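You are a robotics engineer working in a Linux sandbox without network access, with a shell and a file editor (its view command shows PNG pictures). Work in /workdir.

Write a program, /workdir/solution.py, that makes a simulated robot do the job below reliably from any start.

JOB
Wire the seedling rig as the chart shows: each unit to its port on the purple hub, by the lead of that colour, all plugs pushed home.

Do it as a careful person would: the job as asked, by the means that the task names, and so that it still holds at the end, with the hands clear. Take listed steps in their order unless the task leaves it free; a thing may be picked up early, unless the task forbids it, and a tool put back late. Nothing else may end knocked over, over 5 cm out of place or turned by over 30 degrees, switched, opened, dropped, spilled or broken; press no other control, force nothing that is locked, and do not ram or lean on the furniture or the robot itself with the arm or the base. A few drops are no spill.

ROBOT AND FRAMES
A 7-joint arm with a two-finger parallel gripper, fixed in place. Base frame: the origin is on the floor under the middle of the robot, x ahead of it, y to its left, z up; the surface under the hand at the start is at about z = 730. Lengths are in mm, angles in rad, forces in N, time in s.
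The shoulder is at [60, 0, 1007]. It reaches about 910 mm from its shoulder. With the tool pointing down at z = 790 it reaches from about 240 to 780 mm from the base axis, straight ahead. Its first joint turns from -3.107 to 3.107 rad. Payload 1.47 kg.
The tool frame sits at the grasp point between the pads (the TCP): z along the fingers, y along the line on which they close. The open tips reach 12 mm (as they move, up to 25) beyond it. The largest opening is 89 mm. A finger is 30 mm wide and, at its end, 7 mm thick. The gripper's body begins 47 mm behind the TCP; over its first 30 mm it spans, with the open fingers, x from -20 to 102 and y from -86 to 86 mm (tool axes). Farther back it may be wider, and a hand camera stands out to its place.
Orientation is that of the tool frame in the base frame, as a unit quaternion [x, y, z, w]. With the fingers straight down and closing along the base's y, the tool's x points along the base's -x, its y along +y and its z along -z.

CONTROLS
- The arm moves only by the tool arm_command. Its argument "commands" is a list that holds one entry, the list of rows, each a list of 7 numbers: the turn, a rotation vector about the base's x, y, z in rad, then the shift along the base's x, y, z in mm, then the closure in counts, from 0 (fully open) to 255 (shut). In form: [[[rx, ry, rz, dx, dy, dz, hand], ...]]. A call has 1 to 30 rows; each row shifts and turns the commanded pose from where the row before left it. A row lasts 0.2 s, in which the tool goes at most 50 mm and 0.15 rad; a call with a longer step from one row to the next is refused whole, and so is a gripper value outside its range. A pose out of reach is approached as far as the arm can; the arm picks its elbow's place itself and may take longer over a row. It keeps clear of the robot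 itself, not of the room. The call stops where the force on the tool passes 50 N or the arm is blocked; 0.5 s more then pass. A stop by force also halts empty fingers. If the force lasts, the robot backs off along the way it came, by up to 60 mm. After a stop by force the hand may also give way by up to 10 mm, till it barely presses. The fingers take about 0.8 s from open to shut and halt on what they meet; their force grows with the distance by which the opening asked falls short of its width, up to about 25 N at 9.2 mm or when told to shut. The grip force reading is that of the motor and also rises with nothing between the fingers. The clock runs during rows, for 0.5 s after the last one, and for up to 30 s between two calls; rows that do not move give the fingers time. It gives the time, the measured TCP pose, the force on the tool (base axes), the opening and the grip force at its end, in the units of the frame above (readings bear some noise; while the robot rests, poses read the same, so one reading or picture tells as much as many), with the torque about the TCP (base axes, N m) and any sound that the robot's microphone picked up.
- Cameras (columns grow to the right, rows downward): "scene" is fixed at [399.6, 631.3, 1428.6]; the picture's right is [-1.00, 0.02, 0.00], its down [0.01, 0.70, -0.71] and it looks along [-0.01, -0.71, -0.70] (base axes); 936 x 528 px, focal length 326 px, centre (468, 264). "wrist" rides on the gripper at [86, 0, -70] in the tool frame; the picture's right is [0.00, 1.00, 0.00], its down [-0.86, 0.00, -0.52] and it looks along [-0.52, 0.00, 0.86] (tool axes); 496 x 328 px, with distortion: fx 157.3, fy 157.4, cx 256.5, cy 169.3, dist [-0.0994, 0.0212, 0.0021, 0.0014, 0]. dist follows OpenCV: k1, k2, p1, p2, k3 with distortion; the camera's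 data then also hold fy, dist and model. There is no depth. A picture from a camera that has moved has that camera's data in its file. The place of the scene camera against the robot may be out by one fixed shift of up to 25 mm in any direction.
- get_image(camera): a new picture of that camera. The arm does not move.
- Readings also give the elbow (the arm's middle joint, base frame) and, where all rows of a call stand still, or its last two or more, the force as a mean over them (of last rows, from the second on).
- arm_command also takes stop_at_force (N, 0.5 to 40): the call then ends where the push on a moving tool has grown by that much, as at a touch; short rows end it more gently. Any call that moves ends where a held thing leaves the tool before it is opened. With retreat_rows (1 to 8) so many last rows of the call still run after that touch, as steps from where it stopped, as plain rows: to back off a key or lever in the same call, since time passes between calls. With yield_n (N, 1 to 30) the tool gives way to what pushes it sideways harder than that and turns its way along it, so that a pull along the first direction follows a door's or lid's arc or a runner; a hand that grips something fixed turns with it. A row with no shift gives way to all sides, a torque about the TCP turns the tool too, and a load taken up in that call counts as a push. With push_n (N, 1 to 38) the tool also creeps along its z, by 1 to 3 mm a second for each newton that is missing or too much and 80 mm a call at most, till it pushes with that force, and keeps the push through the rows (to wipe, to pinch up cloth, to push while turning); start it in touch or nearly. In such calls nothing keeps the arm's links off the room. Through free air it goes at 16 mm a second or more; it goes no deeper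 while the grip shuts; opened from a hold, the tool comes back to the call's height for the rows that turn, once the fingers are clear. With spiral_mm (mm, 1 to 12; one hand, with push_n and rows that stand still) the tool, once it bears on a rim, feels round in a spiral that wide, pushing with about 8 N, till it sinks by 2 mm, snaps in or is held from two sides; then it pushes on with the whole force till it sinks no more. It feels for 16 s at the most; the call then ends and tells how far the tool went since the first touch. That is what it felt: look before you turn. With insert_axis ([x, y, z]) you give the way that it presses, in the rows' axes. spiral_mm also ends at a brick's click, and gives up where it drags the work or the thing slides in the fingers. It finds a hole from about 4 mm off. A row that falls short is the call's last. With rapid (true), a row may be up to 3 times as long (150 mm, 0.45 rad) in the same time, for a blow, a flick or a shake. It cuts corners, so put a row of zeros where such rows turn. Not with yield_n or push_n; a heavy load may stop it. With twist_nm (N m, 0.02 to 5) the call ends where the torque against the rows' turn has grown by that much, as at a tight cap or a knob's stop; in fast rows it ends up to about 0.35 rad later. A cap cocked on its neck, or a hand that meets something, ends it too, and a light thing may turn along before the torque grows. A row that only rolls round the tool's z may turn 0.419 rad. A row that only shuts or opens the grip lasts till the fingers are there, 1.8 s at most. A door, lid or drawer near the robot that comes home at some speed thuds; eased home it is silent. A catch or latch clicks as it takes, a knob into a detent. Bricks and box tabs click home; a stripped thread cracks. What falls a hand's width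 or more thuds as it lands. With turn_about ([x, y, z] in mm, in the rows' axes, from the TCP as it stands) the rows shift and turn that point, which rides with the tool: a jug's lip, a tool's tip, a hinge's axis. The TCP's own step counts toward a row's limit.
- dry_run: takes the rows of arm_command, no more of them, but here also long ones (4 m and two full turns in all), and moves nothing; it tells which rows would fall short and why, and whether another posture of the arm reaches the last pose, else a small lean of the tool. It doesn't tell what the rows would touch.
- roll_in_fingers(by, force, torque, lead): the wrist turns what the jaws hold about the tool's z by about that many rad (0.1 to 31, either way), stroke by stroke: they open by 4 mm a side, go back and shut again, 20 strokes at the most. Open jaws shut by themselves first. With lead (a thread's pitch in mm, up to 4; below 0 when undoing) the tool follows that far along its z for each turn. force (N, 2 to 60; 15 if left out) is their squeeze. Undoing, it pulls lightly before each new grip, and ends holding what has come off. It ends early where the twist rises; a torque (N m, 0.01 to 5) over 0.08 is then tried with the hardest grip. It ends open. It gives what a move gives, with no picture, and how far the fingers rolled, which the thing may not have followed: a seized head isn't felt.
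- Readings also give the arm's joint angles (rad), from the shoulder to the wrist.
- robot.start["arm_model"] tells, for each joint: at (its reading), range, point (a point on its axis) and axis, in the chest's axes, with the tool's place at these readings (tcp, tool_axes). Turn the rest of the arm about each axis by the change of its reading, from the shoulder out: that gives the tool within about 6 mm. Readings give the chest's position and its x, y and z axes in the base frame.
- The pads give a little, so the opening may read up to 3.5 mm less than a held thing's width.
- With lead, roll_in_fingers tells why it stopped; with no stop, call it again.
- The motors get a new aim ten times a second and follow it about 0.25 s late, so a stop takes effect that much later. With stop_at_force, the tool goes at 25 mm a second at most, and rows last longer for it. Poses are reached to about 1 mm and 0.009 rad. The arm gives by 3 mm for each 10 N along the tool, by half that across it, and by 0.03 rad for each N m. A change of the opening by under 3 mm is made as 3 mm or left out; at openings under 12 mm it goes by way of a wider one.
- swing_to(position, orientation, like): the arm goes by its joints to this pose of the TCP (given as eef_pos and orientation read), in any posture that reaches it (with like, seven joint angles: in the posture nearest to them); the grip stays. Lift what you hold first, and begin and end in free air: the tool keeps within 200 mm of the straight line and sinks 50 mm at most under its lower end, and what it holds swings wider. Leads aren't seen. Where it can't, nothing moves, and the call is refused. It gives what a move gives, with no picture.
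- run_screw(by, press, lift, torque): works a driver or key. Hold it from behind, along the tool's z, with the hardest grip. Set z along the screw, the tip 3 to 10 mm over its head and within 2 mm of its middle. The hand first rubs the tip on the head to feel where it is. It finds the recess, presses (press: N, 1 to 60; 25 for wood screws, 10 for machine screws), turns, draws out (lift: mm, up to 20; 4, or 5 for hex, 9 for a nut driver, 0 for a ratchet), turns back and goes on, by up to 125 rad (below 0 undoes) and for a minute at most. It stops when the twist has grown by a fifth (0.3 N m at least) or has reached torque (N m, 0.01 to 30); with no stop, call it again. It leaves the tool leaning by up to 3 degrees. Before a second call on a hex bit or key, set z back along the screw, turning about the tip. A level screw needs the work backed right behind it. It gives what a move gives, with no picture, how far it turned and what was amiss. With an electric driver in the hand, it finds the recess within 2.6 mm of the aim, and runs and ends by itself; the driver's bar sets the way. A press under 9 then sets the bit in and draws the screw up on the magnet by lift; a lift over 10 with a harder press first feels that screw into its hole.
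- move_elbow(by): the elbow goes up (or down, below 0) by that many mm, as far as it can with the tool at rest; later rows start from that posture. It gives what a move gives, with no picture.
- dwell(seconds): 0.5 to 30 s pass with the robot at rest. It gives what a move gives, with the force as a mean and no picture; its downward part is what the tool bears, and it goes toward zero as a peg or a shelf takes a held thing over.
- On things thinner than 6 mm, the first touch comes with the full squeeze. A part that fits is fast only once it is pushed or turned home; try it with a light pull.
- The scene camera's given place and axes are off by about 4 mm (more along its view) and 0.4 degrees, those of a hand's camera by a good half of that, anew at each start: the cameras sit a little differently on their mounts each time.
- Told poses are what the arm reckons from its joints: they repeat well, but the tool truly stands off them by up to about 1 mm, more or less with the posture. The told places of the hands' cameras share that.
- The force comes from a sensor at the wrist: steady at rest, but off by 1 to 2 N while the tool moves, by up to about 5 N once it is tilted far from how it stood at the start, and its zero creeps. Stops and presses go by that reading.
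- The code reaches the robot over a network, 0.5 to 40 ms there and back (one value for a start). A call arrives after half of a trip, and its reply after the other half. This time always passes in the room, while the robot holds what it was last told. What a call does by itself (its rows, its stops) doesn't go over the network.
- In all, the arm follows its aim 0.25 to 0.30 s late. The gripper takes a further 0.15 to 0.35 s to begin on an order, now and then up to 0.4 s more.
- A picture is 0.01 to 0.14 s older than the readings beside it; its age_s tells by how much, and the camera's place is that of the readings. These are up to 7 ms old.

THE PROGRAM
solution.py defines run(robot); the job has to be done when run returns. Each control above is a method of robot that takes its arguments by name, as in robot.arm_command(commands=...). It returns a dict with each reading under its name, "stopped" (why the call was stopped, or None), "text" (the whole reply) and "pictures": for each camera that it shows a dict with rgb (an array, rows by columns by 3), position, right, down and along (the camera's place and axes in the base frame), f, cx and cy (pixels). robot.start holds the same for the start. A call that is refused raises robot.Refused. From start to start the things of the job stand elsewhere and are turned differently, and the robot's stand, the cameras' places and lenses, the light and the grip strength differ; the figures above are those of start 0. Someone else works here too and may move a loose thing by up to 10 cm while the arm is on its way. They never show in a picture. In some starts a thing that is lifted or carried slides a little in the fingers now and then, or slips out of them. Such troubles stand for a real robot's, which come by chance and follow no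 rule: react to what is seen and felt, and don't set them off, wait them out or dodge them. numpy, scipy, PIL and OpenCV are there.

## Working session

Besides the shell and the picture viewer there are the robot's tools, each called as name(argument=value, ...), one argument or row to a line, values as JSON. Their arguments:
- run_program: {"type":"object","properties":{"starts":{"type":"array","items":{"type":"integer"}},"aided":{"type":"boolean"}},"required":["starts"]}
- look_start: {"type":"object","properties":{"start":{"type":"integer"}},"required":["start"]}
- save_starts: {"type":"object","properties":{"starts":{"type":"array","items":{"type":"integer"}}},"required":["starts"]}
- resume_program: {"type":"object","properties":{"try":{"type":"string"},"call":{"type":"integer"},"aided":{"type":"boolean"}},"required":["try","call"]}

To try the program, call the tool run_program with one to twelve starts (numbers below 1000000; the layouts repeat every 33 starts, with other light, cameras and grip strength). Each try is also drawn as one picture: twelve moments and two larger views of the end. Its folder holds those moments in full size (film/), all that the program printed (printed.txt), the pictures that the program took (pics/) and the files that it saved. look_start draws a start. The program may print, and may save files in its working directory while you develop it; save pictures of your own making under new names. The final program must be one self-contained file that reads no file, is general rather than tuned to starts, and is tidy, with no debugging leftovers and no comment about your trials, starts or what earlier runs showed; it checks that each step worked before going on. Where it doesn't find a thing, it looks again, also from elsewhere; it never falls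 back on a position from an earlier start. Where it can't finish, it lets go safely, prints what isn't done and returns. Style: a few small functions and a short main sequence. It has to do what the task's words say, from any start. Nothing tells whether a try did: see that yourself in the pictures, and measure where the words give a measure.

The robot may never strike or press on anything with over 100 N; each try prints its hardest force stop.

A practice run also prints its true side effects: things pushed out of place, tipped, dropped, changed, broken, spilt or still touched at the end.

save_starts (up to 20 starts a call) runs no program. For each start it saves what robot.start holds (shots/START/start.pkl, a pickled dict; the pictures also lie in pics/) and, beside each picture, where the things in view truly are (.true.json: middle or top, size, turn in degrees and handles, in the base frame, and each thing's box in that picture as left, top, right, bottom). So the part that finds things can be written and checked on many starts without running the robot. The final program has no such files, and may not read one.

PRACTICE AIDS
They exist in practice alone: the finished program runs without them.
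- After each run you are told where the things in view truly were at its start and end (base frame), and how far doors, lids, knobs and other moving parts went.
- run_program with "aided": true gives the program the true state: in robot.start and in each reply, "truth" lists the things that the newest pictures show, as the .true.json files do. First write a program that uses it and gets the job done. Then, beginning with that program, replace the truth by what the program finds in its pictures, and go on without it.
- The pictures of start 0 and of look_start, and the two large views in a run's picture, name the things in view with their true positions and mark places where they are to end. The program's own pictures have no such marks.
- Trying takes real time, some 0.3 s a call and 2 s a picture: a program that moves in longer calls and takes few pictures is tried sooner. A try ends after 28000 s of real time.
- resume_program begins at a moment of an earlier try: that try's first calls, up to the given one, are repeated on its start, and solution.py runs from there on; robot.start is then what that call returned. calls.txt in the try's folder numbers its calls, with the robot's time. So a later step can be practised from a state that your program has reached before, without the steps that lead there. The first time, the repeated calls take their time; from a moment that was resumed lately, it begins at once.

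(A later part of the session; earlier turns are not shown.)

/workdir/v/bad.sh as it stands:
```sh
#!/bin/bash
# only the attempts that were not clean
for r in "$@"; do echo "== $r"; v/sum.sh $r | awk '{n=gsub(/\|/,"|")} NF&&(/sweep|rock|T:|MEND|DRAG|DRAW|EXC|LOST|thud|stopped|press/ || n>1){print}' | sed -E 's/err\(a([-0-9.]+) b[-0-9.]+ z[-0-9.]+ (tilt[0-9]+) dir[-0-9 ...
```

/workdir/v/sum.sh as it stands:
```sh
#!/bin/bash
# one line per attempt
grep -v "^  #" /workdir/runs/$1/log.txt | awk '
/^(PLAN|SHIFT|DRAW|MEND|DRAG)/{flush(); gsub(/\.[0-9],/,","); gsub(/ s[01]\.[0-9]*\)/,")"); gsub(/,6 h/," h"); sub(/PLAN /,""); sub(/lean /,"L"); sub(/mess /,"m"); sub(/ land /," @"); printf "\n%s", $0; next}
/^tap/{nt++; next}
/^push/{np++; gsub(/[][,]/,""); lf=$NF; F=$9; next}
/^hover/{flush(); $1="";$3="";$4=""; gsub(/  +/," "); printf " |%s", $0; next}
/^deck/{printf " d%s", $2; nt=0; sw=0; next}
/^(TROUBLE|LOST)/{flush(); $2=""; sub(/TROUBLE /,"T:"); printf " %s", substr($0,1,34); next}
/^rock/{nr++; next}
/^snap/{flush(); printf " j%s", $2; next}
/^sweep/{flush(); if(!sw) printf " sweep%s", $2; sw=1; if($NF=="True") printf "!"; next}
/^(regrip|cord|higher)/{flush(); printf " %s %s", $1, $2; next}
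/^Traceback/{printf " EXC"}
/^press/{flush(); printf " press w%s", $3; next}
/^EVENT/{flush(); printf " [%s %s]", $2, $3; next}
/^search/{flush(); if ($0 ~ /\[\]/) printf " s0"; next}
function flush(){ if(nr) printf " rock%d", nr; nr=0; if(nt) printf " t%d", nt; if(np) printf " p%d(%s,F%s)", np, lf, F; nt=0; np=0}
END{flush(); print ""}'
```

run_program(
  starts=[1,3,5,7,12,15,21,24,31,13,16,17],
  aided=true,
)

```text
start 1: the program ran to its end; ended at 1305 s after 1030 calls; force stops 1, the hardest at 50 N; side effects: seedling yellow lead a on the floor; seedling yellow lead b on the floor; picture: runs/021_start1/film.png
truly, at the start (base frame, mm): red lead middle [202.0, 557.0, 732.0]; red plug middle [186.0, 477.0, 736.0], turned 123.0 degrees; red plug middle [207.0, 446.0, 736.0], turned 123.0 degrees; yellow lead middle [535.0, 264.0, 738.0]; yellow plug middle [411.0, 278.0, 736.0], turned 102.0 degrees; yellow plug middle [419.0, 240.0, 736.0], turned 101.0 degrees; blue lead middle [689.0, 175.0, 732.0]; blue plug middle [634.0, 64.0, 736.0], turned 163.0 degrees; blue plug middle [671.0, 53.0, 736.0], turned 163.0 degrees; green lead middle [218.0, 610.0, 739.0]; green plug middle [123.0, 534.0, 736.0], turned 137.0 degrees; green plug middle [151.0, 509.0, 736.0], turned 137.0 degrees; black lead middle [112.0, 702.0, 732.0]; black plug middle [-9.0, 692.0, 736.0], turned 104.0 degrees; black plug middle [0.0, 656.0, 736.0], turned 104.0 degrees; white lead middle [589.0, 284.0, 732.0]
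truly, at the end (base frame, mm): red lead middle [379.0, 575.0, 788.0]; red plug middle [386.0, 467.0, 781.0], turned 101.0 degrees; red plug middle [339.0, 643.0, 781.0], turned 109.0 degrees; blue lead middle [396.0, 505.0, 802.0]; blue plug middle [417.0, 435.0, 781.0], turned 161.0 degrees; blue plug middle [440.0, 541.0, 782.0], turned 131.0 degrees; green lead middle [373.0, 484.0, 792.0]; green plug middle [491.0, 490.0, 781.0], turned -168.0 degrees; green plug middle [355.0, 498.0, 781.0], turned -22.0 degrees; black lead middle [501.0, 410.0, 794.0]; black plug middle [543.0, 439.0, 784.0], turned -86.0 degrees; black plug middle [479.0, 372.0, 785.0], turned 98.0 degrees; white lead middle [550.0, 455.0, 796.0]; white plug middle [594.0, 388.0, 784.0], turned -84.0 degrees; white plug middle [448.0, 404.0, 784.0], turned 98.0 degrees; wiring chart middle [620.0, 673.0, 863.0], turned -33.0 degrees
Not home: A, LIGHT

start 3: the program ran to its end; ended at 931 s after 725 calls; force stops 0; side effects: none; picture: runs/021_start3/film.png
truly, at the start (base frame, mm): red lead middle [240.0, 573.0, 733.0]; red plug middle [174.0, 473.0, 736.0], turned 158.0 degrees; red plug middle [206.0, 452.0, 736.0], turned 156.0 degrees; yellow lead middle [618.0, 121.0, 732.0]; yellow plug middle [498.0, 96.0, 736.0], turned 111.0 degrees; yellow plug middle [511.0, 60.0, 736.0], turned 111.0 degrees; blue lead middle [826.0, 28.0, 734.0]; blue plug middle [701.0, 8.0, 736.0], turned 106.0 degrees; blue plug middle [719.0, -25.0, 736.0], turned 103.0 degrees; green lead middle [162.0, 574.0, 734.0]; green plug middle [54.0, 509.0, 736.0], turned 128.0 degrees; green plug middle [81.0, 485.0, 736.0], turned 129.0 degrees; black lead middle [127.0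, 708.0, 732.0]; black plug middle [58.0, 608.0, 736.0], turned 155.0 degrees; black plug middle [93.0, 591.0, 736.0], turned 155.0 degrees; white lead middle [739.0, 4.0, 732.0]
truly, at the end (base frame, mm): red lead middle [418.0, 441.0, 809.0]; red plug middle [422.0, 360.0, 781.0], turned 100.0 degrees; red plug middle [374.0, 537.0, 781.0], turned -178.0 degrees; yellow lead middle [368.0, 510.0, 800.0]; yellow plug middle [425.0, 486.0, 781.0], turned 139.0 degrees; yellow plug middle [359.0, 423.0, 781.0], turned 165.0 degrees; blue lead middle [463.0, 347.0, 803.0]; blue plug middle [453.0, 329.0, 781.0], turned 120.0 degrees; blue plug middle [476.0, 435.0, 781.0], turned 171.0 degrees; green lead middle [484.0, 444.0, 789.0]; green plug middle [390.0, 392.0, 781.0], turned 110.0 degrees; green plug middle [527.0, 384.0, 781.0], turned -74.0 degrees; black lead middle [552.0, 272.0, 789.0]; black plug middle [515.0, 267.0, 783.0], turned 176.0 degrees; black plug middle [578.0, 333.0, 783.0], turned 149.0 degrees; white lead middle [545.0, 347.0, 821.0]
All twelve plugs are home.

start 5: the program ran to its end; ended at 1245 s after 978 calls; force stops 0; side effects: none; picture: runs/021_start5/film.png
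truly, at the start (base frame, mm): red lead middle [228.0, 482.0, 732.0]; red plug middle [154.0, 418.0, 736.0], turned 100.0 degrees; red plug middle [161.0, 381.0, 736.0], turned 100.0 degrees; yellow lead middle [641.0, 127.0, 733.0]; yellow plug middle [529.0, 77.0, 736.0], turned 122.0 degrees; yellow plug middle [549.0, 45.0, 736.0], turned 123.0 degrees; blue lead middle [683.0, 70.0, 733.0]; blue plug middle [641.0, -51.0, 736.0], turned 169.0 degrees; blue plug middle [682.0, -48.0, 736.0], turned 166.0 degrees; green lead middle [238.0, 640.0, 733.0]; green plug middle [136.0, 571.0, 736.0], turned 132.0 degrees; green plug middle [163.0, 542.0, 736.0], turned 133.0 degrees; black lead middle [108.0, 562.0, 732.0]; black plug middle [12.0, 489.0, 736.0], turned 136.0 degrees; black plug middle [40.0, 463.0, 736.0], turned 136.0 degrees; white lead middle [746.0, 59.0, 734.0]
truly, at the end (base frame, mm): red lead middle [374.0, 455.0, 812.0]; red plug middle [386.0, 325.0, 781.0], turned 104.0 degrees; red plug middle [339.0, 501.0, 781.0], turned 150.0 degrees; yellow lead middle [328.0, 471.0, 795.0]; yellow plug middle [324.0, 387.0, 781.0], turned -180.0 degrees; yellow plug middle [390.0, 450.0, 782.0], turned -27.0 degrees; blue lead middle [467.0, 397.0, 793.0]; blue plug middle [441.0, 399.0, 781.0], turned 105.0 degrees; blue plug middle [417.0, 294.0, 781.0], turned 163.0 degrees; green lead middle [464.0, 367.0, 803.0]; green plug middle [491.0, 349.0, 781.0], turned 122.0 degrees; green plug middle [355.0, 356.0, 782.0], turned 106.0 degrees; black lead middle [556.0, 246.0, 797.0]; black plug middle [542.0, 298.0, 783.0], turned -68.0 degrees; black plug middle [480.0, 232.0, 783.0], turned 108.0 degrees; white lead middle [523.0, 266.0, 796.0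]
All twelve plugs are home.

start 7: the program ran to its end; ended at 1873 s after 1394 calls; force stops 0; side effects: none; picture: runs/021_start7/film.png
truly, at the start (base frame, mm): red lead middle [219.0, 482.0, 733.0]; red plug middle [156.0, 375.0, 736.0], turned 158.0 degrees; red plug middle [192.0, 362.0, 736.0], turned 159.0 degrees; yellow lead middle [738.0, 147.0, 734.0]; yellow plug middle [628.0, 92.0, 736.0], turned 124.0 degrees; yellow plug middle [650.0, 61.0, 736.0], turned 128.0 degrees; blue lead middle [760.0, 67.0, 732.0]; blue plug middle [726.0, -52.0, 736.0], turned 170.0 degrees; blue plug middle [763.0, -56.0, 736.0], turned 175.0 degrees; green lead middle [283.0, 567.0, 732.0]; green plug middle [164.0, 535.0, 736.0], turned 115.0 degrees; green plug middle [180.0, 501.0, 736.0], turned 118.0 degrees; black lead middle [159.0, 598.0, 732.0]; black plug middle [72.0, 514.0, 736.0], turned 143.0 degrees; black plug middle [102.0, 491.0, 736.0], turned 143.0 degrees; white lead middle [592.0, 92.0, 741.0]
truly, at the end (base frame, mm): red lead middle [267.0, 422.0, 772.0]; red plug middle [374.0, 467.0, 788.0], turned -57.0 degrees; red plug middle [193.0, 410.0, 736.0], turned 132.0 degrees; yellow lead middle [362.0, 404.0, 790.0]; yellow plug middle [425.0, 415.0, 781.0], turned 121.0 degrees; yellow plug middle [359.0, 352.0, 782.0], turned 95.0 degrees; blue lead middle [456.0, 296.0, 795.0]; blue plug middle [453.0, 259.0, 781.0], turned 151.0 degrees; blue plug middle [476.0, 364.0, 782.0], turned -89.0 degrees; green lead middle [492.0, 322.0, 794.0]; green plug middle [390.0, 321.0, 782.0], turned 97.0 degrees; green plug middle [527.0, 313.0, 781.0], turned -65.0 degrees; black lead middle [603.0, 208.0,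 806.0]; black plug middle [515.0, 197.0, 784.0], turned 97.0 degrees; black plug middle [577.0, 262.0, 783.0], turned 178.0 degrees; white lead middle [592.0, 281.0, 810.0]
Not home: C, SOIL

start 12: the program ran to its end; ended at 1003 s after 766 calls; force stops 0; side effects: none; picture: runs/021_start12/film.png
truly, at the start (base frame, mm): red lead middle [191.0, 448.0, 732.0]; red plug middle [156.0, 332.0, 736.0], turned 167.0 degrees; red plug middle [193.0, 323.0, 736.0], turned 167.0 degrees; yellow lead middle [508.0, 184.0, 752.0]; yellow plug middle [467.0, 84.0, 736.0], turned 155.0 degrees; yellow plug middle [501.0, 68.0, 736.0], turned 155.0 degrees; blue lead middle [608.0, 42.0, 732.0]; blue plug middle [564.0, -74.0, 736.0], turned 169.0 degrees; blue plug middle [602.0, -81.0, 736.0], turned 168.0 degrees; green lead middle [152.0, 570.0, 732.0]; green plug middle [63.0, 485.0, 736.0], turned 142.0 degrees; green plug middle [93.0, 462.0, 736.0], turned 142.0 degrees; black lead middle [116.0, 665.0, 732.0]; black plug middle [9.0, 608.0, 736.0], turned 127.0 degrees; black plug middle [32.0, 577.0, 736.0], turned 127.0 degrees; white lead middle [646.0, 105.0, 734.0]
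truly, at the end (base frame, mm): red lead middle [311.0, 396.0, 796.0]; red plug middle [386.0, 325.0, 781.0], turned 167.0 degrees; red plug middle [339.0, 501.0, 781.0], turned -39.0 degrees; yellow lead middle [308.0, 457.0, 814.0]; yellow plug middle [389.0, 450.0, 781.0], turned 164.0 degrees; yellow plug middle [324.0, 387.0, 781.0], turned -177.0 degrees; blue lead middle [412.0, 381.0, 789.0]; blue plug middle [417.0, 294.0, 781.0], turned 160.0 degrees; blue plug middle [440.0, 399.0, 781.0], turned 127.0 degrees; green lead middle [460.0, 377.0, 789.0]; green plug middle [492.0, 348.0, 781.0], turned 144.0 degrees; green plug middle [355.0, 356.0, 781.0], turned 103.0 degrees; black lead middle [515.0, 264.0, 798.0]; black plug middle [479.0, 232.0, 784.0], turned 109.0 degrees; black plug middle [542.0, 298.0, 784.0], turned -101.0 degrees; white lead middle [528.0, 269.0, 808.0]
All twelve plugs are home.

start 15: the program ran to its end; ended at 1625 s after 1165 calls; force stops 0; side effects: none; picture: runs/021_start15/film.png
truly, at the start (base frame, mm): red lead middle [117.0, 541.0, 733.0]; red plug middle [77.0, 424.0, 736.0], turned 168.0 degrees; red plug middle [114.0, 418.0, 736.0], turned 170.0 degrees; yellow lead middle [514.0, 150.0, 732.0]; yellow plug middle [408.0, 83.0, 736.0], turned 148.0 degrees; yellow plug middle [440.0, 63.0, 736.0], turned 148.0 degrees; blue lead middle [721.0, 17.0, 732.0]; blue plug middle [610.0, -36.0, 736.0], turned 125.0 degrees; blue plug middle [632.0, -68.0, 736.0], turned 125.0 degrees; green lead middle [77.0, 587.0, 733.0]; green plug middle [-17.0, 504.0, 736.0], turned 139.0 degrees; green plug middle [13.0, 484.0, 736.0], turned 143.0 degrees; black lead middle [182.0, 624.0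, 732.0]; black plug middle [84.0, 554.0, 736.0], turned 135.0 degrees; black plug middle [111.0, 527.0, 736.0], turned 136.0 degrees; white lead middle [659.0, 124.0, 732.0]
truly, at the end (base frame, mm): red lead middle [306.0, 437.0, 795.0]; red plug middle [351.0, 361.0, 781.0], turned 143.0 degrees; red plug middle [303.0, 537.0, 781.0], turned -94.0 degrees; yellow lead middle [296.0, 502.0, 793.0]; yellow plug middle [289.0, 423.0, 781.0], turned -179.0 degrees; yellow plug middle [354.0, 486.0, 781.0], turned -1.0 degrees; blue lead middle [432.0, 419.0, 798.0]; blue plug middle [405.0, 435.0, 781.0], turned -30.0 degrees; blue plug middle [382.0, 329.0, 782.0], turned 167.0 degrees; green lead middle [357.0, 391.0, 800.0]; green plug middle [320.0, 392.0, 781.0], turned 157.0 degrees; green plug middle [456.0, 384.0, 781.0], turned -23.0 degrees; black lead middle [497.0, 302.0, 805.0]; black plug middle [507.0, 333.0, 783.0], turned 71.0 degrees; black plug middle [445.0, 268.0, 784.0], turned -48.0 degrees; white lead middle [497.0, 303.0, 794.0]
All twelve plugs are home.

start 21: the program ran to its end; ended at 1023 s after 811 calls; force stops 0; side effects: none; picture: runs/021_start21/film.png
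truly, at the start (base frame, mm): red lead middle [343.0, 346.0, 761.0]; red plug middle [227.0, 336.0, 736.0], turned 110.0 degrees; red plug middle [239.0, 301.0, 736.0], turned 110.0 degrees; yellow lead middle [738.0, 195.0, 732.0]; yellow plug middle [656.0, 105.0, 736.0], turned 154.0 degrees; yellow plug middle [690.0, 88.0, 736.0], turned 154.0 degrees; blue lead middle [688.0, -32.0, 732.0]; blue plug middle [628.0, -140.0, 736.0], turned 160.0 degrees; blue plug middle [663.0, -153.0, 736.0], turned 160.0 degrees; green lead middle [253.0, 478.0, 732.0]; green plug middle [139.0, 430.0, 736.0], turned 122.0 degrees; green plug middle [159.0, 398.0, 736.0], turned 122.0 degrees; black lead middle [163.0, 589.0, 732.0]; black plug middle [68.0, 514.0, 736.0], turned 138.0 degrees; black plug middle [96.0, 488.0, 736.0], turned 138.0 degrees; white lead middle [644.0, 39.0, 733.0]
truly, at the end (base frame, mm): red lead middle [420.0, 362.0, 802.0]; red plug middle [421.0, 290.0, 781.0], turned 112.0 degrees; red plug middle [374.0, 466.0, 781.0], turned -158.0 degrees; yellow lead middle [390.0, 377.0, 796.0]; yellow plug middle [359.0, 352.0, 781.0], turned 157.0 degrees; yellow plug middle [425.0, 415.0, 781.0], turned -21.0 degrees; blue lead middle [438.0, 350.0, 816.0]; blue plug middle [453.0, 259.0, 781.0], turned 170.0 degrees; blue plug middle [476.0, 364.0, 781.0], turned 129.0 degrees; green lead middle [491.0, 375.0, 787.0]; green plug middle [390.0, 321.0, 782.0], turned 109.0 degrees; green plug middle [527.0, 313.0, 781.0], turned 137.0 degrees; black lead middle [561.0, 213.0, 792.0]; black plug middle [515.0, 197.0, 783.0], turned 122.0 degrees; black plug middle [578.0, 262.0, 783.0], turned 56.0 degrees; white lead middle [571.0, 237.0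, 799.0]
All twelve plugs are home.

start 24: the program ran to its end; ended at 2066 s after 1524 calls; force stops 0; side effects: seedling white lead a is still touched; seedling white lead is still touched; picture: runs/021_start24/film.png
truly, at the start (base frame, mm): red lead middle [326.0, 449.0, 741.0]; red plug middle [213.0, 442.0, 736.0], turned 103.0 degrees; red plug middle [222.0, 405.0, 736.0], turned 103.0 degrees; yellow lead middle [649.0, 126.0, 732.0]; yellow plug middle [533.0, 80.0, 736.0], turned 133.0 degrees; yellow plug middle [559.0, 52.0, 736.0], turned 133.0 degrees; blue lead middle [735.0, 32.0, 734.0]; blue plug middle [693.0, -84.0, 736.0], turned 172.0 degrees; blue plug middle [728.0, -90.0, 736.0], turned 167.0 degrees; green lead middle [269.0, 551.0, 732.0]; green plug middle [156.0, 501.0, 736.0], turned 123.0 degrees; green plug middle [177.0, 469.0, 736.0], turned 123.0 degrees; black lead middle [306.0, 696.0, 732.0]; black plug middle [188.0, 667.0, 736.0], turned 113.0 degrees; black plug middle [203.0, 632.0, 736.0], turned 113.0 degrees; white lead middle [726.0, 12.0, 734.0]
truly, at the end (base frame, mm): red lead middle [448.0, 431.0, 782.0]; red plug middle [409.0, 501.0, 781.0], turned -19.0 degrees; red plug middle [457.0, 325.0, 781.0], turned 150.0 degrees; yellow lead middle [468.0, 440.0, 792.0]; yellow plug middle [395.0, 388.0, 781.0], turned 166.0 degrees; yellow plug middle [460.0, 451.0, 784.0], turned -84.0 degrees; blue lead middle [542.0, 344.0, 812.0]; blue plug middle [511.0, 399.0, 781.0], turned -41.0 degrees; blue plug middle [488.0, 294.0, 781.0], turned 70.0 degrees; green lead middle [476.0, 315.0, 788.0]; green plug middle [562.0, 349.0, 781.0], turned 152.0 degrees; green plug middle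 [426.0, 356.0, 781.0], turned 108.0 degrees; black lead middle [577.0, 267.0, 791.0]; black plug middle [613.0, 298.0, 783.0], turned -38.0 degrees; black plug middle [550.0, 232.0, 783.0], turned 114.0 degrees; white lead middle [412.0, 230.0, 771.0]
EXC

start 31: the program ran to its end; ended at 980 s after 743 calls; force stops 0; side effects: none; picture: runs/021_start31/film.png
truly, at the start (base frame, mm): red lead middle [177.0, 508.0, 734.0]; red plug middle [92.0, 430.0, 736.0], turned 125.0 degrees; red plug middle [113.0, 399.0, 736.0], turned 125.0 degrees; yellow lead middle [488.0, 138.0, 732.0]; yellow plug middle [388.0, 177.0, 736.0], turned 140.0 degrees; yellow plug middle [417.0, 153.0, 736.0], turned 140.0 degrees; blue lead middle [810.0, 115.0, 732.0]; blue plug middle [700.0, 58.0, 736.0], turned 126.0 degrees; blue plug middle [723.0, 27.0, 736.0], turned 126.0 degrees; green lead middle [148.0, 523.0, 732.0]; green plug middle [31.0, 485.0, 736.0], turned 117.0 degrees; green plug middle [48.0, 451.0, 736.0], turned 117.0 degrees; black lead middle [59.0, 696.0, 732.0]; black plug middle [-37.0, 622.0, 736.0], turned 137.0 degrees; black plug middle [-9.0, 596.0, 736.0], turned 137.0 degrees; white lead middle [534.0, 107.0, 733.0]
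truly, at the end (base frame, mm): red lead middle [390.0, 474.0, 806.0]; red plug middle [351.0, 361.0, 781.0], turned 117.0 degrees; red plug middle [303.0, 537.0, 781.0], turned -23.0 degrees; yellow lead middle [319.0, 441.0, 788.0]; yellow plug middle [288.0, 423.0, 782.0], turned -167.0 degrees; yellow plug middle [354.0, 486.0, 782.0], turned 157.0 degrees; blue lead middle [375.0, 377.0, 804.0]; blue plug middle [382.0, 329.0, 782.0], turned 120.0 degrees; blue plug middle [405.0, 435.0, 781.0], turned 101.0 degrees; green lead middle [408.0, 373.0, 795.0]; green plug middle [456.0, 384.0, 781.0], turned -35.0 degrees; green plug middle [320.0, 392.0, 781.0], turned 120.0 degrees; black lead middle [467.0, 304.0, 791.0]; black plug middle [508.0, 333.0, 783.0], turned -86.0 degrees; black plug middle [444.0, 267.0, 785.0], turned 112.0 degrees; white lead middle [451.0, 288.0, 792.0]
All twelve plugs are home.

start 13: the program ran to its end; ended at 1830 s after 1497 calls; force stops 0; side effects: none; picture: runs/021_start13/film.png
truly, at the start (base frame, mm): red lead middle [222.0, 434.0, 738.0]; red plug middle [176.0, 321.0, 736.0], turned 167.0 degrees; red plug middle [213.0, 312.0, 736.0], turned 167.0 degrees; yellow lead middle [605.0, 143.0, 732.0]; yellow plug middle [509.0, 66.0, 736.0], turned 138.0 degrees; yellow plug middle [537.0, 41.0, 736.0], turned 138.0 degrees; blue lead middle [767.0, 40.0, 732.0]; blue plug middle [671.0, -37.0, 736.0], turned 138.0 degrees; blue plug middle [699.0, -62.0, 736.0], turned 138.0 degrees; green lead middle [206.0, 544.0, 732.0]; green plug middle [88.0, 506.0, 736.0], turned 117.0 degrees; green plug middle [105.0, 472.0, 736.0], turned 117.0 degrees; black lead middle [80.0, 576.0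, 732.0]; black plug middle [-33.0, 534.0, 736.0], turned 119.0 degrees; black plug middle [-15.0, 501.0, 736.0], turned 119.0 degrees; white lead middle [677.0, 103.0, 732.0]
truly, at the end (base frame, mm): red lead middle [336.0, 415.0, 792.0]; red plug middle [339.0, 501.0, 781.0], turned 12.0 degrees; red plug middle [386.0, 325.0, 781.0], turned 151.0 degrees; yellow lead middle [331.0, 476.0, 796.0]; yellow plug middle [390.0, 450.0, 781.0], turned 138.0 degrees; yellow plug middle [324.0, 387.0, 781.0], turned 163.0 degrees; blue lead middle [411.0, 342.0, 799.0]; blue plug middle [417.0, 294.0, 781.0], turned 100.0 degrees; blue plug middle [441.0, 399.0, 781.0], turned -8.0 degrees; green lead middle [449.0, 409.0, 788.0]; green plug middle [355.0, 356.0, 781.0], turned 116.0 degrees; green plug middle [491.0, 349.0, 781.0], turned -77.0 degrees; black lead middle [543.0, 248.0, 786.0]; black plug middle [542.0, 297.0, 783.0], turned 5.0 degrees; black plug middle [479.0, 232.0, 783.0], turned -74.0 degrees; white lead middle [521.0, 297.0, 798.0]
Not home: SOIL, LIGHT, AIR, TANK, FAN

start 16: the program ran to its end; ended at 1384 s after 1145 calls; force stops 0; side effects: none; picture: runs/021_start16/film.png
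truly, at the start (base frame, mm): red lead middle [263.0, 664.0, 732.0]; red plug middle [179.0, 573.0, 736.0], turned 146.0 degrees; red plug middle [210.0, 552.0, 736.0], turned 146.0 degrees; yellow lead middle [596.0, 157.0, 733.0]; yellow plug middle [479.0, 119.0, 736.0], turned 117.0 degrees; yellow plug middle [496.0, 85.0, 736.0], turned 117.0 degrees; blue lead middle [734.0, -5.0, 732.0]; blue plug middle [610.0, -10.0, 736.0], turned 101.0 degrees; blue plug middle [618.0, -47.0, 736.0], turned 101.0 degrees; green lead middle [147.0, 628.0, 732.0]; green plug middle [59.0, 540.0, 736.0], turned 144.0 degrees; green plug middle [90.0, 518.0, 736.0], turned 144.0 degrees; black lead middle [70.0, 686.0, 732.0]; black plug middle [-35.0, 625.0, 736.0], turned 129.0 degrees; black plug middle [-11.0, 596.0, 736.0], turned 129.0 degrees; white lead middle [697.0, 210.0, 732.0]
truly, at the end (base frame, mm): red lead middle [358.0, 482.0, 814.0]; red plug middle [303.0, 537.0, 781.0], turned -9.0 degrees; red plug middle [351.0, 361.0, 781.0], turned 170.0 degrees; yellow lead middle [311.0, 471.0, 775.0]; yellow plug middle [346.0, 508.0, 776.0], turned -108.0 degrees; yellow plug middle [289.0, 423.0, 781.0], turned 174.0 degrees; blue lead middle [381.0, 434.0, 801.0]; blue plug middle [406.0, 435.0, 781.0], turned 4.0 degrees; blue plug middle [382.0, 330.0, 782.0], turned 168.0 degrees; green lead middle [414.0, 455.0, 799.0]; green plug middle [320.0, 392.0, 781.0], turned 113.0 degrees; green plug middle [456.0, 384.0, 781.0], turned 176.0 degrees; black lead middle [507.0, 280.0, 790.0]; black plug middle [507.0, 333.0, 783.0], turned -81.0 degrees; black plug middle [445.0, 267.0, 784.0], turned 111.0 degrees; white lead middle [477.0, 318.0, 808.0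]
Not home: SOIL, LIGHT

start 17: the program ran to its end; ended at 1290 s after 959 calls; force stops 0; side effects: none; picture: runs/021_start17/film.png
truly, at the start (base frame, mm): red lead middle [429.0, 286.0, 732.0]; red plug middle [319.0, 253.0, 736.0], turned 101.0 degrees; red plug middle [326.0, 216.0, 736.0], turned 101.0 degrees; yellow lead middle [401.0, -198.0, 735.0]; yellow plug middle [332.0, -118.0, 736.0], turned 117.0 degrees; yellow plug middle [350.0, -152.0, 736.0], turned 117.0 degrees; blue lead middle [498.0, -415.0, 732.0]; blue plug middle [378.0, -391.0, 736.0], turned 87.0 degrees; blue plug middle [376.0, -429.0, 736.0], turned 87.0 degrees; green lead middle [597.0, 367.0, 732.0]; green plug middle [489.0, 408.0, 736.0], turned 62.0 degrees; green plug middle [471.0, 375.0, 736.0], turned 62.0 degrees; black lead middle [573.0, 442.0, 732.0]; black plug middle [463.0, 492.0, 736.0], turned 75.0 degrees; black plug middle [453.0, 455.0, 736.0], turned 75.0 degrees; white lead middle [476.0, -258.0, 732.0]
truly, at the end (base frame, mm): red lead middle [561.0, 110.0, 793.0]; red plug middle [453.0, 57.0, 782.0], turned 72.0 degrees; red plug middle [544.0, 215.0, 781.0], turned -43.0 degrees; yellow lead middle [476.0, 123.0, 786.0]; yellow plug middle [453.0, 145.0, 781.0], turned 132.0 degrees; yellow plug middle [544.0, 143.0, 782.0], turned 99.0 degrees; blue lead middle [529.0, 85.0, 797.0]; blue plug middle [453.0, 13.0, 781.0], turned 116.0 degrees; blue plug middle [544.0, 71.0, 781.0], turned 101.0 degrees; green lead middle [522.0, 20.0, 791.0]; green plug middle [453.0, 101.0, 782.0], turned 61.0 degrees; green plug middle [544.0, -1.0, 782.0], turned 166.0 degrees; black lead middle [494.0, -107.0, 793.0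]; black plug middle [453.0, -74.0, 784.0], turned 140.0 degrees; black plug middle [544.0, -73.0, 783.0], turned 119.0 degrees; white lead middle [521.0, -86.0, 807.0]
All twelve plugs are home.
```

```bash
cd /workdir; tail -22 runs/021_start24/log.txt | grep -v "^  #" | cut -c1-200 | tail -8; W=400 v/bad.sh 021_start1 021_start7 021_start13 021_start16 021_start24
```

```text
  File "solution.py", line 289, in rows
    self.take(self.robot.arm_command(commands=[rows], **options))
              ~~~~~~~~~~~~~~~~~~~~~~^^^^^^^^^^^^^^^^^^^^^^^^^^^^
  File "solution.py", line 1290, in call
    if time.time() - T0 > 3600: raise RuntimeError("dev time cap")
                                ^^^^^^^^^^^^^^^^^^^^^^^^^^^^^^^^^^
RuntimeError: dev time cap

== 021_start1
red SOIL (-125,-260 h-1.35) L58 m0.12 @0 T: something lies under the finger
SHIFT red SOIL (-124,-261 h-1.29) L17 m0.14 T: something lies under the finger LOST 
DRAW OUT red C 282.0 True higher 0.4 [pop] | 16 tilt0 d0.7 t1 p17(5.9,F15.1) [snap] p1(2.1,F9.7) j3.8
red SOIL (-124,294 h1.24) L58 @0 | 19 tilt10 d0.7 rock5 t2 p25(6.3,F15.4) [snap] p1(1.7,F12.2) j4.6 s0+ LOST 
DRAG yellow 30 (-35,-205,18 h2.36) cord 2.3 [thud,] s0+ LOST 
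DRAG yellow 41 (-100,262 h0.00) cord 2.3 s0+ LOST 
green B (-134,180 h-3.01) L45 @326.0 | 67 tilt4 d1.2 rock2 t1 p19(6.2,F14.4) [snap] p1(2.5,F9.4) j3.7
white P1 (-99,-235 h2.77) L45 @194.0 | 80  d2.3 rock1 t2 p17(4.5,F20.9) rg12.0 p5(6.5,F8.7) [snap] p1(5.5,F8.5) j0.9
white FAN (-150,140 h2.14) L52 @0 | 83  d2.0 rock7 t1 p32(1.4,F21.1) rg12.0 p19(2.1,F20.2) | 84  d-0.6 t9 sweep12 rock2 t1 p19(6.3,F15.0) [snap] p1(3.4,F0.9) j2.9
black P2 (-139,429 h2.61) L45 @150.0 | 95 tilt2 d0.3 rock11 t1 p25(6.6,F16.6) [snap] p1(3.8,F13.9) j2.8
black PUMP (-124,125 h2.12) L52 @0 | 98 tilt2 d-0.1 rock1 t1 p15(6.8,F14.4) [snap] p1(2.9,F10.5) j3.9 s0+ LOST  s0+ LOST  s0+ LOST 
== 021_start7
red SOIL (-45,266 h1.70) L52 m0.21 @0 | 13 tilt15 d3.5 rock16 t4 p25(8.8,F5.5) T: the pin sticks in the mouth of  s0+ LOST 
DRAW OUT red C 282.0 True higher 0.5 [pop] [thud] T: the lead was lost or caught on 
red SOIL (-155,240 h1.63) L58 @0 T: the hand is not where it was se
red SOIL (-76,293 h-0.89) L58 m0.02 @0 T: the hand is not where it was se
red SOIL (-126,300 h-0.89) L58 m0.05 @0 T: the hand is not where it was se
SHIFT red SOIL (-122,301 h-0.29) L17 m0.12 T: the fingers did not shut on the
red SOIL (-104,319 h-0.54) L58 m0.17 @0 T: the hand is not where it was se
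yellow A (-130,-208 h2.24) L58 @-150.0 | 36 tilt4 d2.3 rock1 t6 p14(6.8,F13.4) [snap] p1(3.0,F8.4) j3.7
green TANK (-146,264 h1.86) L58 @0 | 46 tilt1 d1.6 t1 p21(4.2,F20.6) rg11.9 p15(5.7,F20.9) | 47 tilt5 d-0.9 t2 sweep12 rock1 t1 p19(6.4,F18.8) [snap] p1(2.4,F14.1) j3.9
white P1 (-122,-297 h-2.73) L58 @-326.0 | 51  d1.8 rock1 t3 p21(1.3,F21.3) rg11.9 p11(5.2,F16.3) [snap] p1(1.4,F11.8) j3.8
white FAN (-169,-277 h-2.46) L52 @0 | 54  d1.1 rock1 t1 p17(6.2,F15.5) [snap] p1(2.4,F12.4) j3.8
blue D (-25,-433 h-2.53) L45 m0.01 @-282.0 | 58 tilt1 d-0.5 rock7 t1 p25(4.7,F14.8) [snap] p1(0.9,F9.2) j3.8
black P2 (-89,428 h-2.99) L45 @150.0 | 65 tilt0 d0.9 rock3 t1 p21(1.2,F24.4) rg11.9 p10(4.2,F19.7) [snap] p1(0.6,F14.0) j3.6
black PUMP (-139,-5 h2.12) L52 m0.01 @0 | 68 tilt3 d-3.1 rock16 t1 p22(8.3,F5.4) T: the pin sticks in the mouth of 
black PUMP (-131,-10 h1.28) L58 @0 | 71 tilt0 d2.0 rock2 t6 p23(0.6,F20.8) rg11.9 p10(5.8,F14.2) [snap] p1(1.9,F10.3) j3.9
red SOIL (-115,242 h1.14) L58 @0 T: the hand is not where it was se
red SOIL (-126,265 h0.92) L52 @0 T: the hand is not where it was se s0+ LOST 
DRAW OUT red C -238.0 True higher 0.4 T: the fingers did not shut on the s0+ LOST 
DRAW OUT red C -238.0 True higher -0.4 T: the fingers did not shut on the s0+ LOST 
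DRAW OUT red C -238.0 True higher -0.1 T: the fingers did not shut on the s0+ LOST 
DRAW OUT red C -238.0 True higher 0.0 T: the fingers did not shut on the s0+ LOST 
DRAW OUT red C 282.0 True higher -0.4 T: the fingers did not shut on the s0+ LOST 
DRAW OUT red C -238.0 True higher -0.6 T: the fingers did not shut on the s0+ LOST 
DRAW OUT red C 282.0 True higher 0.2 T: the fingers did not shut on the s0+ LOST 
DRAW OUT red C -238.0 True higher 0.0 T: the fingers did not shut on the s0+ LOST 
DRAW OUT red C 282.0 True higher -0.2 T: the fingers did not shut on the s0+ LOST 
DRAW OUT red C -238.0 True higher -0.1 T: the fingers did not shut on the s0+ LOST 
DRAW OUT red C 282.0 True higher -0.5 T: the fingers did not shut on the s0+ LOST 
DRAW OUT red C -238.0 True higher -0.6 T: the fingers did not shut on the s0+ LOST 
DRAW OUT red C 282.0 True higher 0.1 T: the fingers did not shut on the s0+ LOST 
DRAW OUT red C -238.0 True higher -0.1 T: the fingers did not shut on the s0+ LOST 
DRAW OUT red C 282.0 True higher -0.3 T: the fingers did not shut on the s0+ LOST 
DRAW OUT red C -238.0 True higher 0.1 T: the fingers did not shut on the s0+ LOST 
DRAW OUT red C 282.0 True higher 0.4 T: the fingers did not shut on the s0+ LOST 
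DRAW OUT red C -238.0 True higher 0.3 T: the fingers did not shut on the s0+ LOST 
DRAW OUT red C 282.0 True higher -0.2 T: the fingers did not shut on the s0+ LOST 
DRAW OUT red C -238.0 True higher -0.3 T: the fingers did not shut on the s0+ LOST 
DRAW OUT red C 282.0 True higher -0.4 T: the fingers did not shut on the s0+ LOST 
DRAW OUT red C -238.0 True higher -0.6 T: the fingers did not shut on the s0+ LOST 
DRAW OUT red C 282.0 True higher -0.1 T: the fingers did not shut on the s0+ LOST 
DRAW OUT red C -238.0 True higher -0.4 T: the fingers did not shut on the s0+ LOST 
DRAW OUT red C 282.0 True higher -0.6 T: the fingers did not shut on the s0+ LOST 
DRAW OUT red C -238.0 True higher -0.5 T: the fingers did not shut on the s0+ LOST 
DRAW OUT red C 282.0 True higher 0.0 T: the fingers did not shut on the
== 021_start13
red C (-125,136 h-2.59) L52 @282.0 | 10 tilt2 d-2.2 rock8 t19 p23(5.8,F14.4) [snap] p1(2.3,F8.0) j3.5 s0+ LOST 
DRAW OUT red C 282.0 True higher 0.5 [pop] | 14 tilt4 d-3.1 rock1 t1 p16(5.9,F14.9) [snap] p1(2.1,F8.9) j3.8 s0+ LOST 
DRAW OUT red C -238.0 True higher 0.2 [pop] | 18 tilt1 d0.6 t1 p16(6.1,F14.2) [snap] p1(2.2,F8.0) j3.9
red SOIL (-169,-230 h-1.79) L58 @0 | 21 tilt2 d-1.2 rock1 t3 p17(6.1,F14.5) [snap] p1(1.9,F9.1) j4.1
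green B (-79,358 h2.83) L58 @-194.0 | 32 tilt1 d0.9 rock7 t3 p23(5.9,F15.4) [snap] p1(1.9,F10.6) j4.0
white P1 (-74,-341 h-2.96) L52 @194.0 | 39  d3.1 rock1 t1 p15(6.2,F14.3) [snap] p1(2.2,F8.2) j4.0 LOST 
DRAW OUT white P1 194.0 True higher 0.4 [pop] | 41  d0.3 rock1 t3 p13(6.4,F13.8) [snap] p1(3.1,F8.2) j3.4 s0+ LOST 
DRAW OUT white P1 194.0 True higher 0.1 [pop] | 46  d0.5 rock1 t3 p18(7.1,F20.2) rg11.9 p9(5.1,F13.8) [snap] p1(1.9,F9.2) j3.2
white FAN (-172,207 h2.24) L52 m0.01 @0 | 49  d1.9 rock1 t1 p14(6.6,F14.8) [snap] p1(2.6,F10.6) j4.0
blue D (-105,-148 h2.42) L58 @238.0 | 55 tilt9 d0.2 rock4 t1 p25(3.8,F20.6) rg11.9 p12(5.9,F21.6) | 56 tilt3 d-3.0 t2 sweep12 rock1 t1 p13(6.4,F14.0) [snap] p1(3.0,F7.7) j3.4
blue AIR (-155,190 h1.99) L58 m0.01 @0 | 59 tilt1 d1.5 rock1 t1 p18(6.1,F14.1) [snap] p1(1.7,F10.0) j4.4
black P2 (-147,465 h2.88) L58 @150.0 | 63 tilt1 d2.5 rock1 t8 p13(6.4,F13.4) [snap] p1(3.4,F8.5) j3.0 s0+ LOST 
DRAW OUT black P2 150.0 True higher 0.3 [stopped] [pop] | 68 tilt10 d-8.3 T: the plug sits wrong in the fing
MEND AIR
MEND D press w2.5 p19(11.6,F30.5)
MEND FAN
MEND P1 press w2.5 p19(11.4,F30.7)
MEND TANK
MEND B press w2.5 p19(11.5,F31.3)
MEND LIGHT
MEND A press w2.5 p20(11.4,F31.5)
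MEND SOIL
MEND C press w3.2 p21(11.9,F30.3)
black P2 (-143,-111 h1.02) L58 m0.1 @150.0 | 71 tilt23 d1.3 rock14 t4 p38(1.6,F21.3) rg11.9 p13(6.7,F21.7) | 72 tilt15 d6.2 T: the plug sits wrong in the fing s0 s0
black P2 (-143,-131 h1.68) L58 m0.05 @150.0 T: the arm can't bring the plug th s0 s0 LOST 
DRAG black 80 (-83,-14 h-0.79) cord 2.2
black P2 (-107,-171 h1.41) L58 @150.0 | 83 tilt1 d1.4 rock1 t1 p13(6.3,F14.8) [snap] p1(2.4,F8.1) j3.9
black PUMP (-130,-15 h0.51) L52 m0.22 @0 | 86 tilt14 d0.2 rock5 t16 p19(6.4,F16.8) [snap] p1(2.4,F12.8) j4.0
DRAW OUT red SOIL -260.0 False T: the hand can't get at the socke
DRAW OUT yellow LIGHT -260.0 False T: the hand can't get at the socke
DRAW OUT green TANK -260.0 False T: the hand can't get at the socke
DRAW OUT white FAN -260.0 False T: the hand can't get at the socke
DRAW OUT blue AIR -260.0 False T: the hand can't get at the socke
DRAW OUT red SOIL -260.0 False T: the hand can't get at the socke
DRAW OUT yellow LIGHT -260.0 False T: the hand can't get at the socke
DRAW OUT green TANK -260.0 False T: the hand can't get at the socke
DRAW OUT white FAN -260.0 False T: the hand can't get at the socke
DRAW OUT blue AIR -260.0 False T: the hand can't get at the socke
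DRAW OUT red SOIL -260.0 False T: the hand can't get at the socke
DRAW OUT yellow LIGHT -260.0 False T: the hand can't get at the socke
DRAW OUT green TANK -260.0 False T: the hand can't get at the socke
DRAW OUT white FAN -260.0 False T: the hand can't get at the socke
DRAW OUT blue AIR -260.0 False T: the hand can't get at the socke
== 021_start16
red C (-129,179 h-2.71) L58 @282.0 | 12 tilt7 d0.0 rock2 t2 p19(5.6,F17.2) [snap] p1(1.6,F12.2) j4.0
red SOIL (-134,281 h2.05) L52 @0 | 15 tilt1 d-0.9 rock1 t1 p20(6.0,F14.4) [snap] p1(2.0,F12.0) j4.1
yellow A (-88,-277 h2.83) L58 @-150.0 | 19 tilt6 d-3.4 rock12 t3 p28(4.6,F11.2) [snap] p1(2.4,F10.2) j2.2
yellow LIGHT (-171,-85 h-1.96) L58 m0.07 @0 | 22 tilt1 d-0.6 rock8 t1 p31(3.9,F17.6) [snap] p1(3.4,F18.3) j0.5 rg12.2 [pop] | 23 tilt0 d-0.9 t1 sweep12 t1 p22(3.7,F21.7) rg12.2 p17(5.2,F22.8) | 24 tilt6 d-1.2 t2 sweep25! rock1 t1 p26(3.5,F16.9) [snap] p1(3.3,F18.7) j0.3 rg12.2 [pop] | 25 tilt1 d-0.3 t1 sweep40 t1 p21(3.9,F21.3) rg12.2 p14(6.3,F18.6) [snap] p1(5.6,F19.6) j0.7 [pop]
MEND LIGHT
MEND A press w6.1 p20(11.5,F30.1)
MEND SOIL
MEND C press w6.1 p19(10.6,F30.0)
green B (-77,356 h-2.99) L38 @-194.0 | 29 tilt3 d-1.7 rock8 t1 p24(6.1,F15.0) [snap] p1(2.1,F9.6) j4.0
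green TANK (-156,-151 h-2.35) L52 m0.13 @0 T: something lies under the finger
green TANK (-130,-212 h-2.12) L52 m0.01 @0 | 38 tilt11 d0.6 rock4 t2 p23(5.8,F14.6) [snap] p1(2.1,F11.6) j3.8
white P1 (9,-380 h-0.59) L58 @194.0 | 42  d1.7 rock3 t1 p16(8.2,F20.3) rg12.2 p11(4.8,F17.6) [snap] p1(0.8,F18.0) j4.0 LOST 
DRAW OUT white P1 194.0 True higher 0.8 [pop] | 44  d1.1 rock2 t1 p15(6.7,F15.3) [snap] p1(2.7,F9.5) j4.0
blue D (-97,-457 h2.55) L30 @238.0 | 51 tilt1 d-1.4 rock1 t1 p15(6.0,F16.2) [snap] p1(3.2,F14.4) j2.9
blue AIR (-114,247 h2.20) L52 @0 | 54 tilt1 d-0.3 t1 p19(3.7,F16.9) [snap] p1(3.4,F20.5) j0.3 rg12.2 [pop] | 55 tilt3 d-1.3 t1 sweep12 t1 p16(6.2,F15.2) [snap] p1(2.3,F10.4) j4.0
black P2 (-91,445 h3.05) L38 @150.0 | 59 tilt1 d-1.9 rock2 t1 p15(7.1,F21.1) rg12.2 p12(3.2,F15.1) [snap] p1(2.0,F18.7) j1.2 [pop] | 60 tilt3 d0.2 t1 sweep12 rock1 t1 p15(6.8,F17.3) [snap] p1(3.0,F10.7) j3.8
black PUMP (-124,95 h1.96) L52 @0 | 63 tilt0 d-0.2 rock1 t1 p13(6.3,F15.0) [snap] p1(2.7,F10.2) j3.6
DRAW OUT red SOIL -260.0 False T: the hand can't get at the socke
DRAW OUT yellow LIGHT -260.0 False T: the hand can't get at the socke
DRAW OUT red SOIL -260.0 False T: the hand can't get at the socke
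DRAW OUT yellow LIGHT -260.0 False T: the hand can't get at the socke
DRAW OUT red SOIL -260.0 False T: the hand can't get at the socke
DRAW OUT yellow LIGHT -260.0 False T: the hand can't get at the socke
== 021_start24
yellow LIGHT (-103,-181 h-1.86) L45 @0 | 22 tilt1 d-0.3 t1 p22(2.2,F20.5) rg12.0 p12(6.0,F20.4) | 23 tilt3 d-0.2 t1 sweep12 rock1 t1 p23(4.4,F21.0) rg12.0 p14(5.8,F21.0) | 24 tilt4 d-0.2 t2 sweep25 rock2 t1 p21(3.8,F17.3) [snap] p1(3.6,F19.4) j0.2 rg12.0 [pop] | 25 tilt1 d-0.3 t1 sweep40! rock1 t1 p23(4.0,F21.8) rg12.0 p14(5.0,F20.2) T: the hand can't get at the socke
green B (-94,321 h2.92) L58 @326.0 | 29 tilt1 d-0.3 t1 p15(6.3,F14.6) [snap] p1(2.4,F8.5) j3.9 s0+ LOST 
DRAW OUT green B -194.0 True higher -0.2 [pop] | 33 tilt1 d-0.0 t1 p17(6.5,F14.2) [snap] p1(2.7,F8.4) j3.8
white P1 (-143,-349 h2.62) L30 @194.0 | 40  d1.2 rock1 t5 p17(7.2,F21.9) rg12.0 p10(5.2,F14.3) [snap] p1(2.5,F13.2) j2.7 s0+ LOST 
DRAW OUT white P1 194.0 True higher 1.2 [pop] | 45  d2.2 rock1 t2 p20(3.7,F20.7) rg12.0 p10(5.1,F14.9) [snap] p1(5.0,F16.8) j0.1 [pop] | 46  d-11.8 T: the plug sits wrong in the fing
white P1 (-117,-56 h-1.70) L58 m0.06 @194.0 | 49  d4.2 rock2 t1 p16(6.4,F15.2) [snap] p1(2.5,F10.3) j3.9 s0+ LOST 
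DRAW OUT white P1 194.0 True higher 0.5 [pop] | 54  d-6.8 T: the plug sits wrong in the fing s0+
white P1 (-187,200 h2.07) L58 m0.06 @-326.0 | 63  d1.8 rock1 t2 p15(6.6,F15.0) [snap] p1(3.4,F14.2) j3.2 s0+ LOST 
DRAW OUT white P1 -326.0 True higher -0.3 [stopped] [pop] T: the lead was lost or caught on 
MEND P1 press w0.0 s0+ LOST 
DRAG white 76 (-144,-206 h-1.31) cord 2.9 s0 s0
white P1 (-117,93 h2.61) L38 m0.3 @-326.0 T: something lies under the finger s0+ LOST 
DRAG white 90 (-125,243 h-1.57) cord 2.5 s0+
white P1 (-171,75 h-0.81) L52 m0.32 @-326.0 | 96  d-0.3 rock1 t1 p13(6.4,F14.5) [snap] p1(2.8,F10.9) j3.6 s0
black P2 (-26,347 h-3.01) L30 @150.0 | 110 tilt0 d0.4 rock1 t1 p17(4.7,F21.1) rg12.0 p9(5.2,F15.3) [snap] p1(1.3,F9.8) j3.9
black PUMP (-120,137 h2.10) L45 @0 | 115 tilt2 d-0.3 rock8 t1 p30(1.2,F21.5) rg12.0 p10(5.3,F14.4) [snap] p1(1.5,F10.6) j3.8
DRAW OUT yellow LIGHT 260.0 False T: the hand can't get at the socke
white FAN (-152,-194 h1.39) L58 m0.2 @0 | 120  d0.7 t28 T: the pin did not find the hole s0 s0
white FAN (-131,-202 h-1.81) L58 m0.11 @0 T: the plug doesn't lie where it d s0 s0
SHIFT white FAN (-131,-202 h-1.81) L17 m0.11 s0+ LOST 
DRAW OUT white P1 194.0 True higher 0.1 [pop] | 133  d0.7 rock2 t6 p22(4.3,F20.6) rg12.0 p15(5.9,F20.3) | 134  d-2.1 EXC EXC t2
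```

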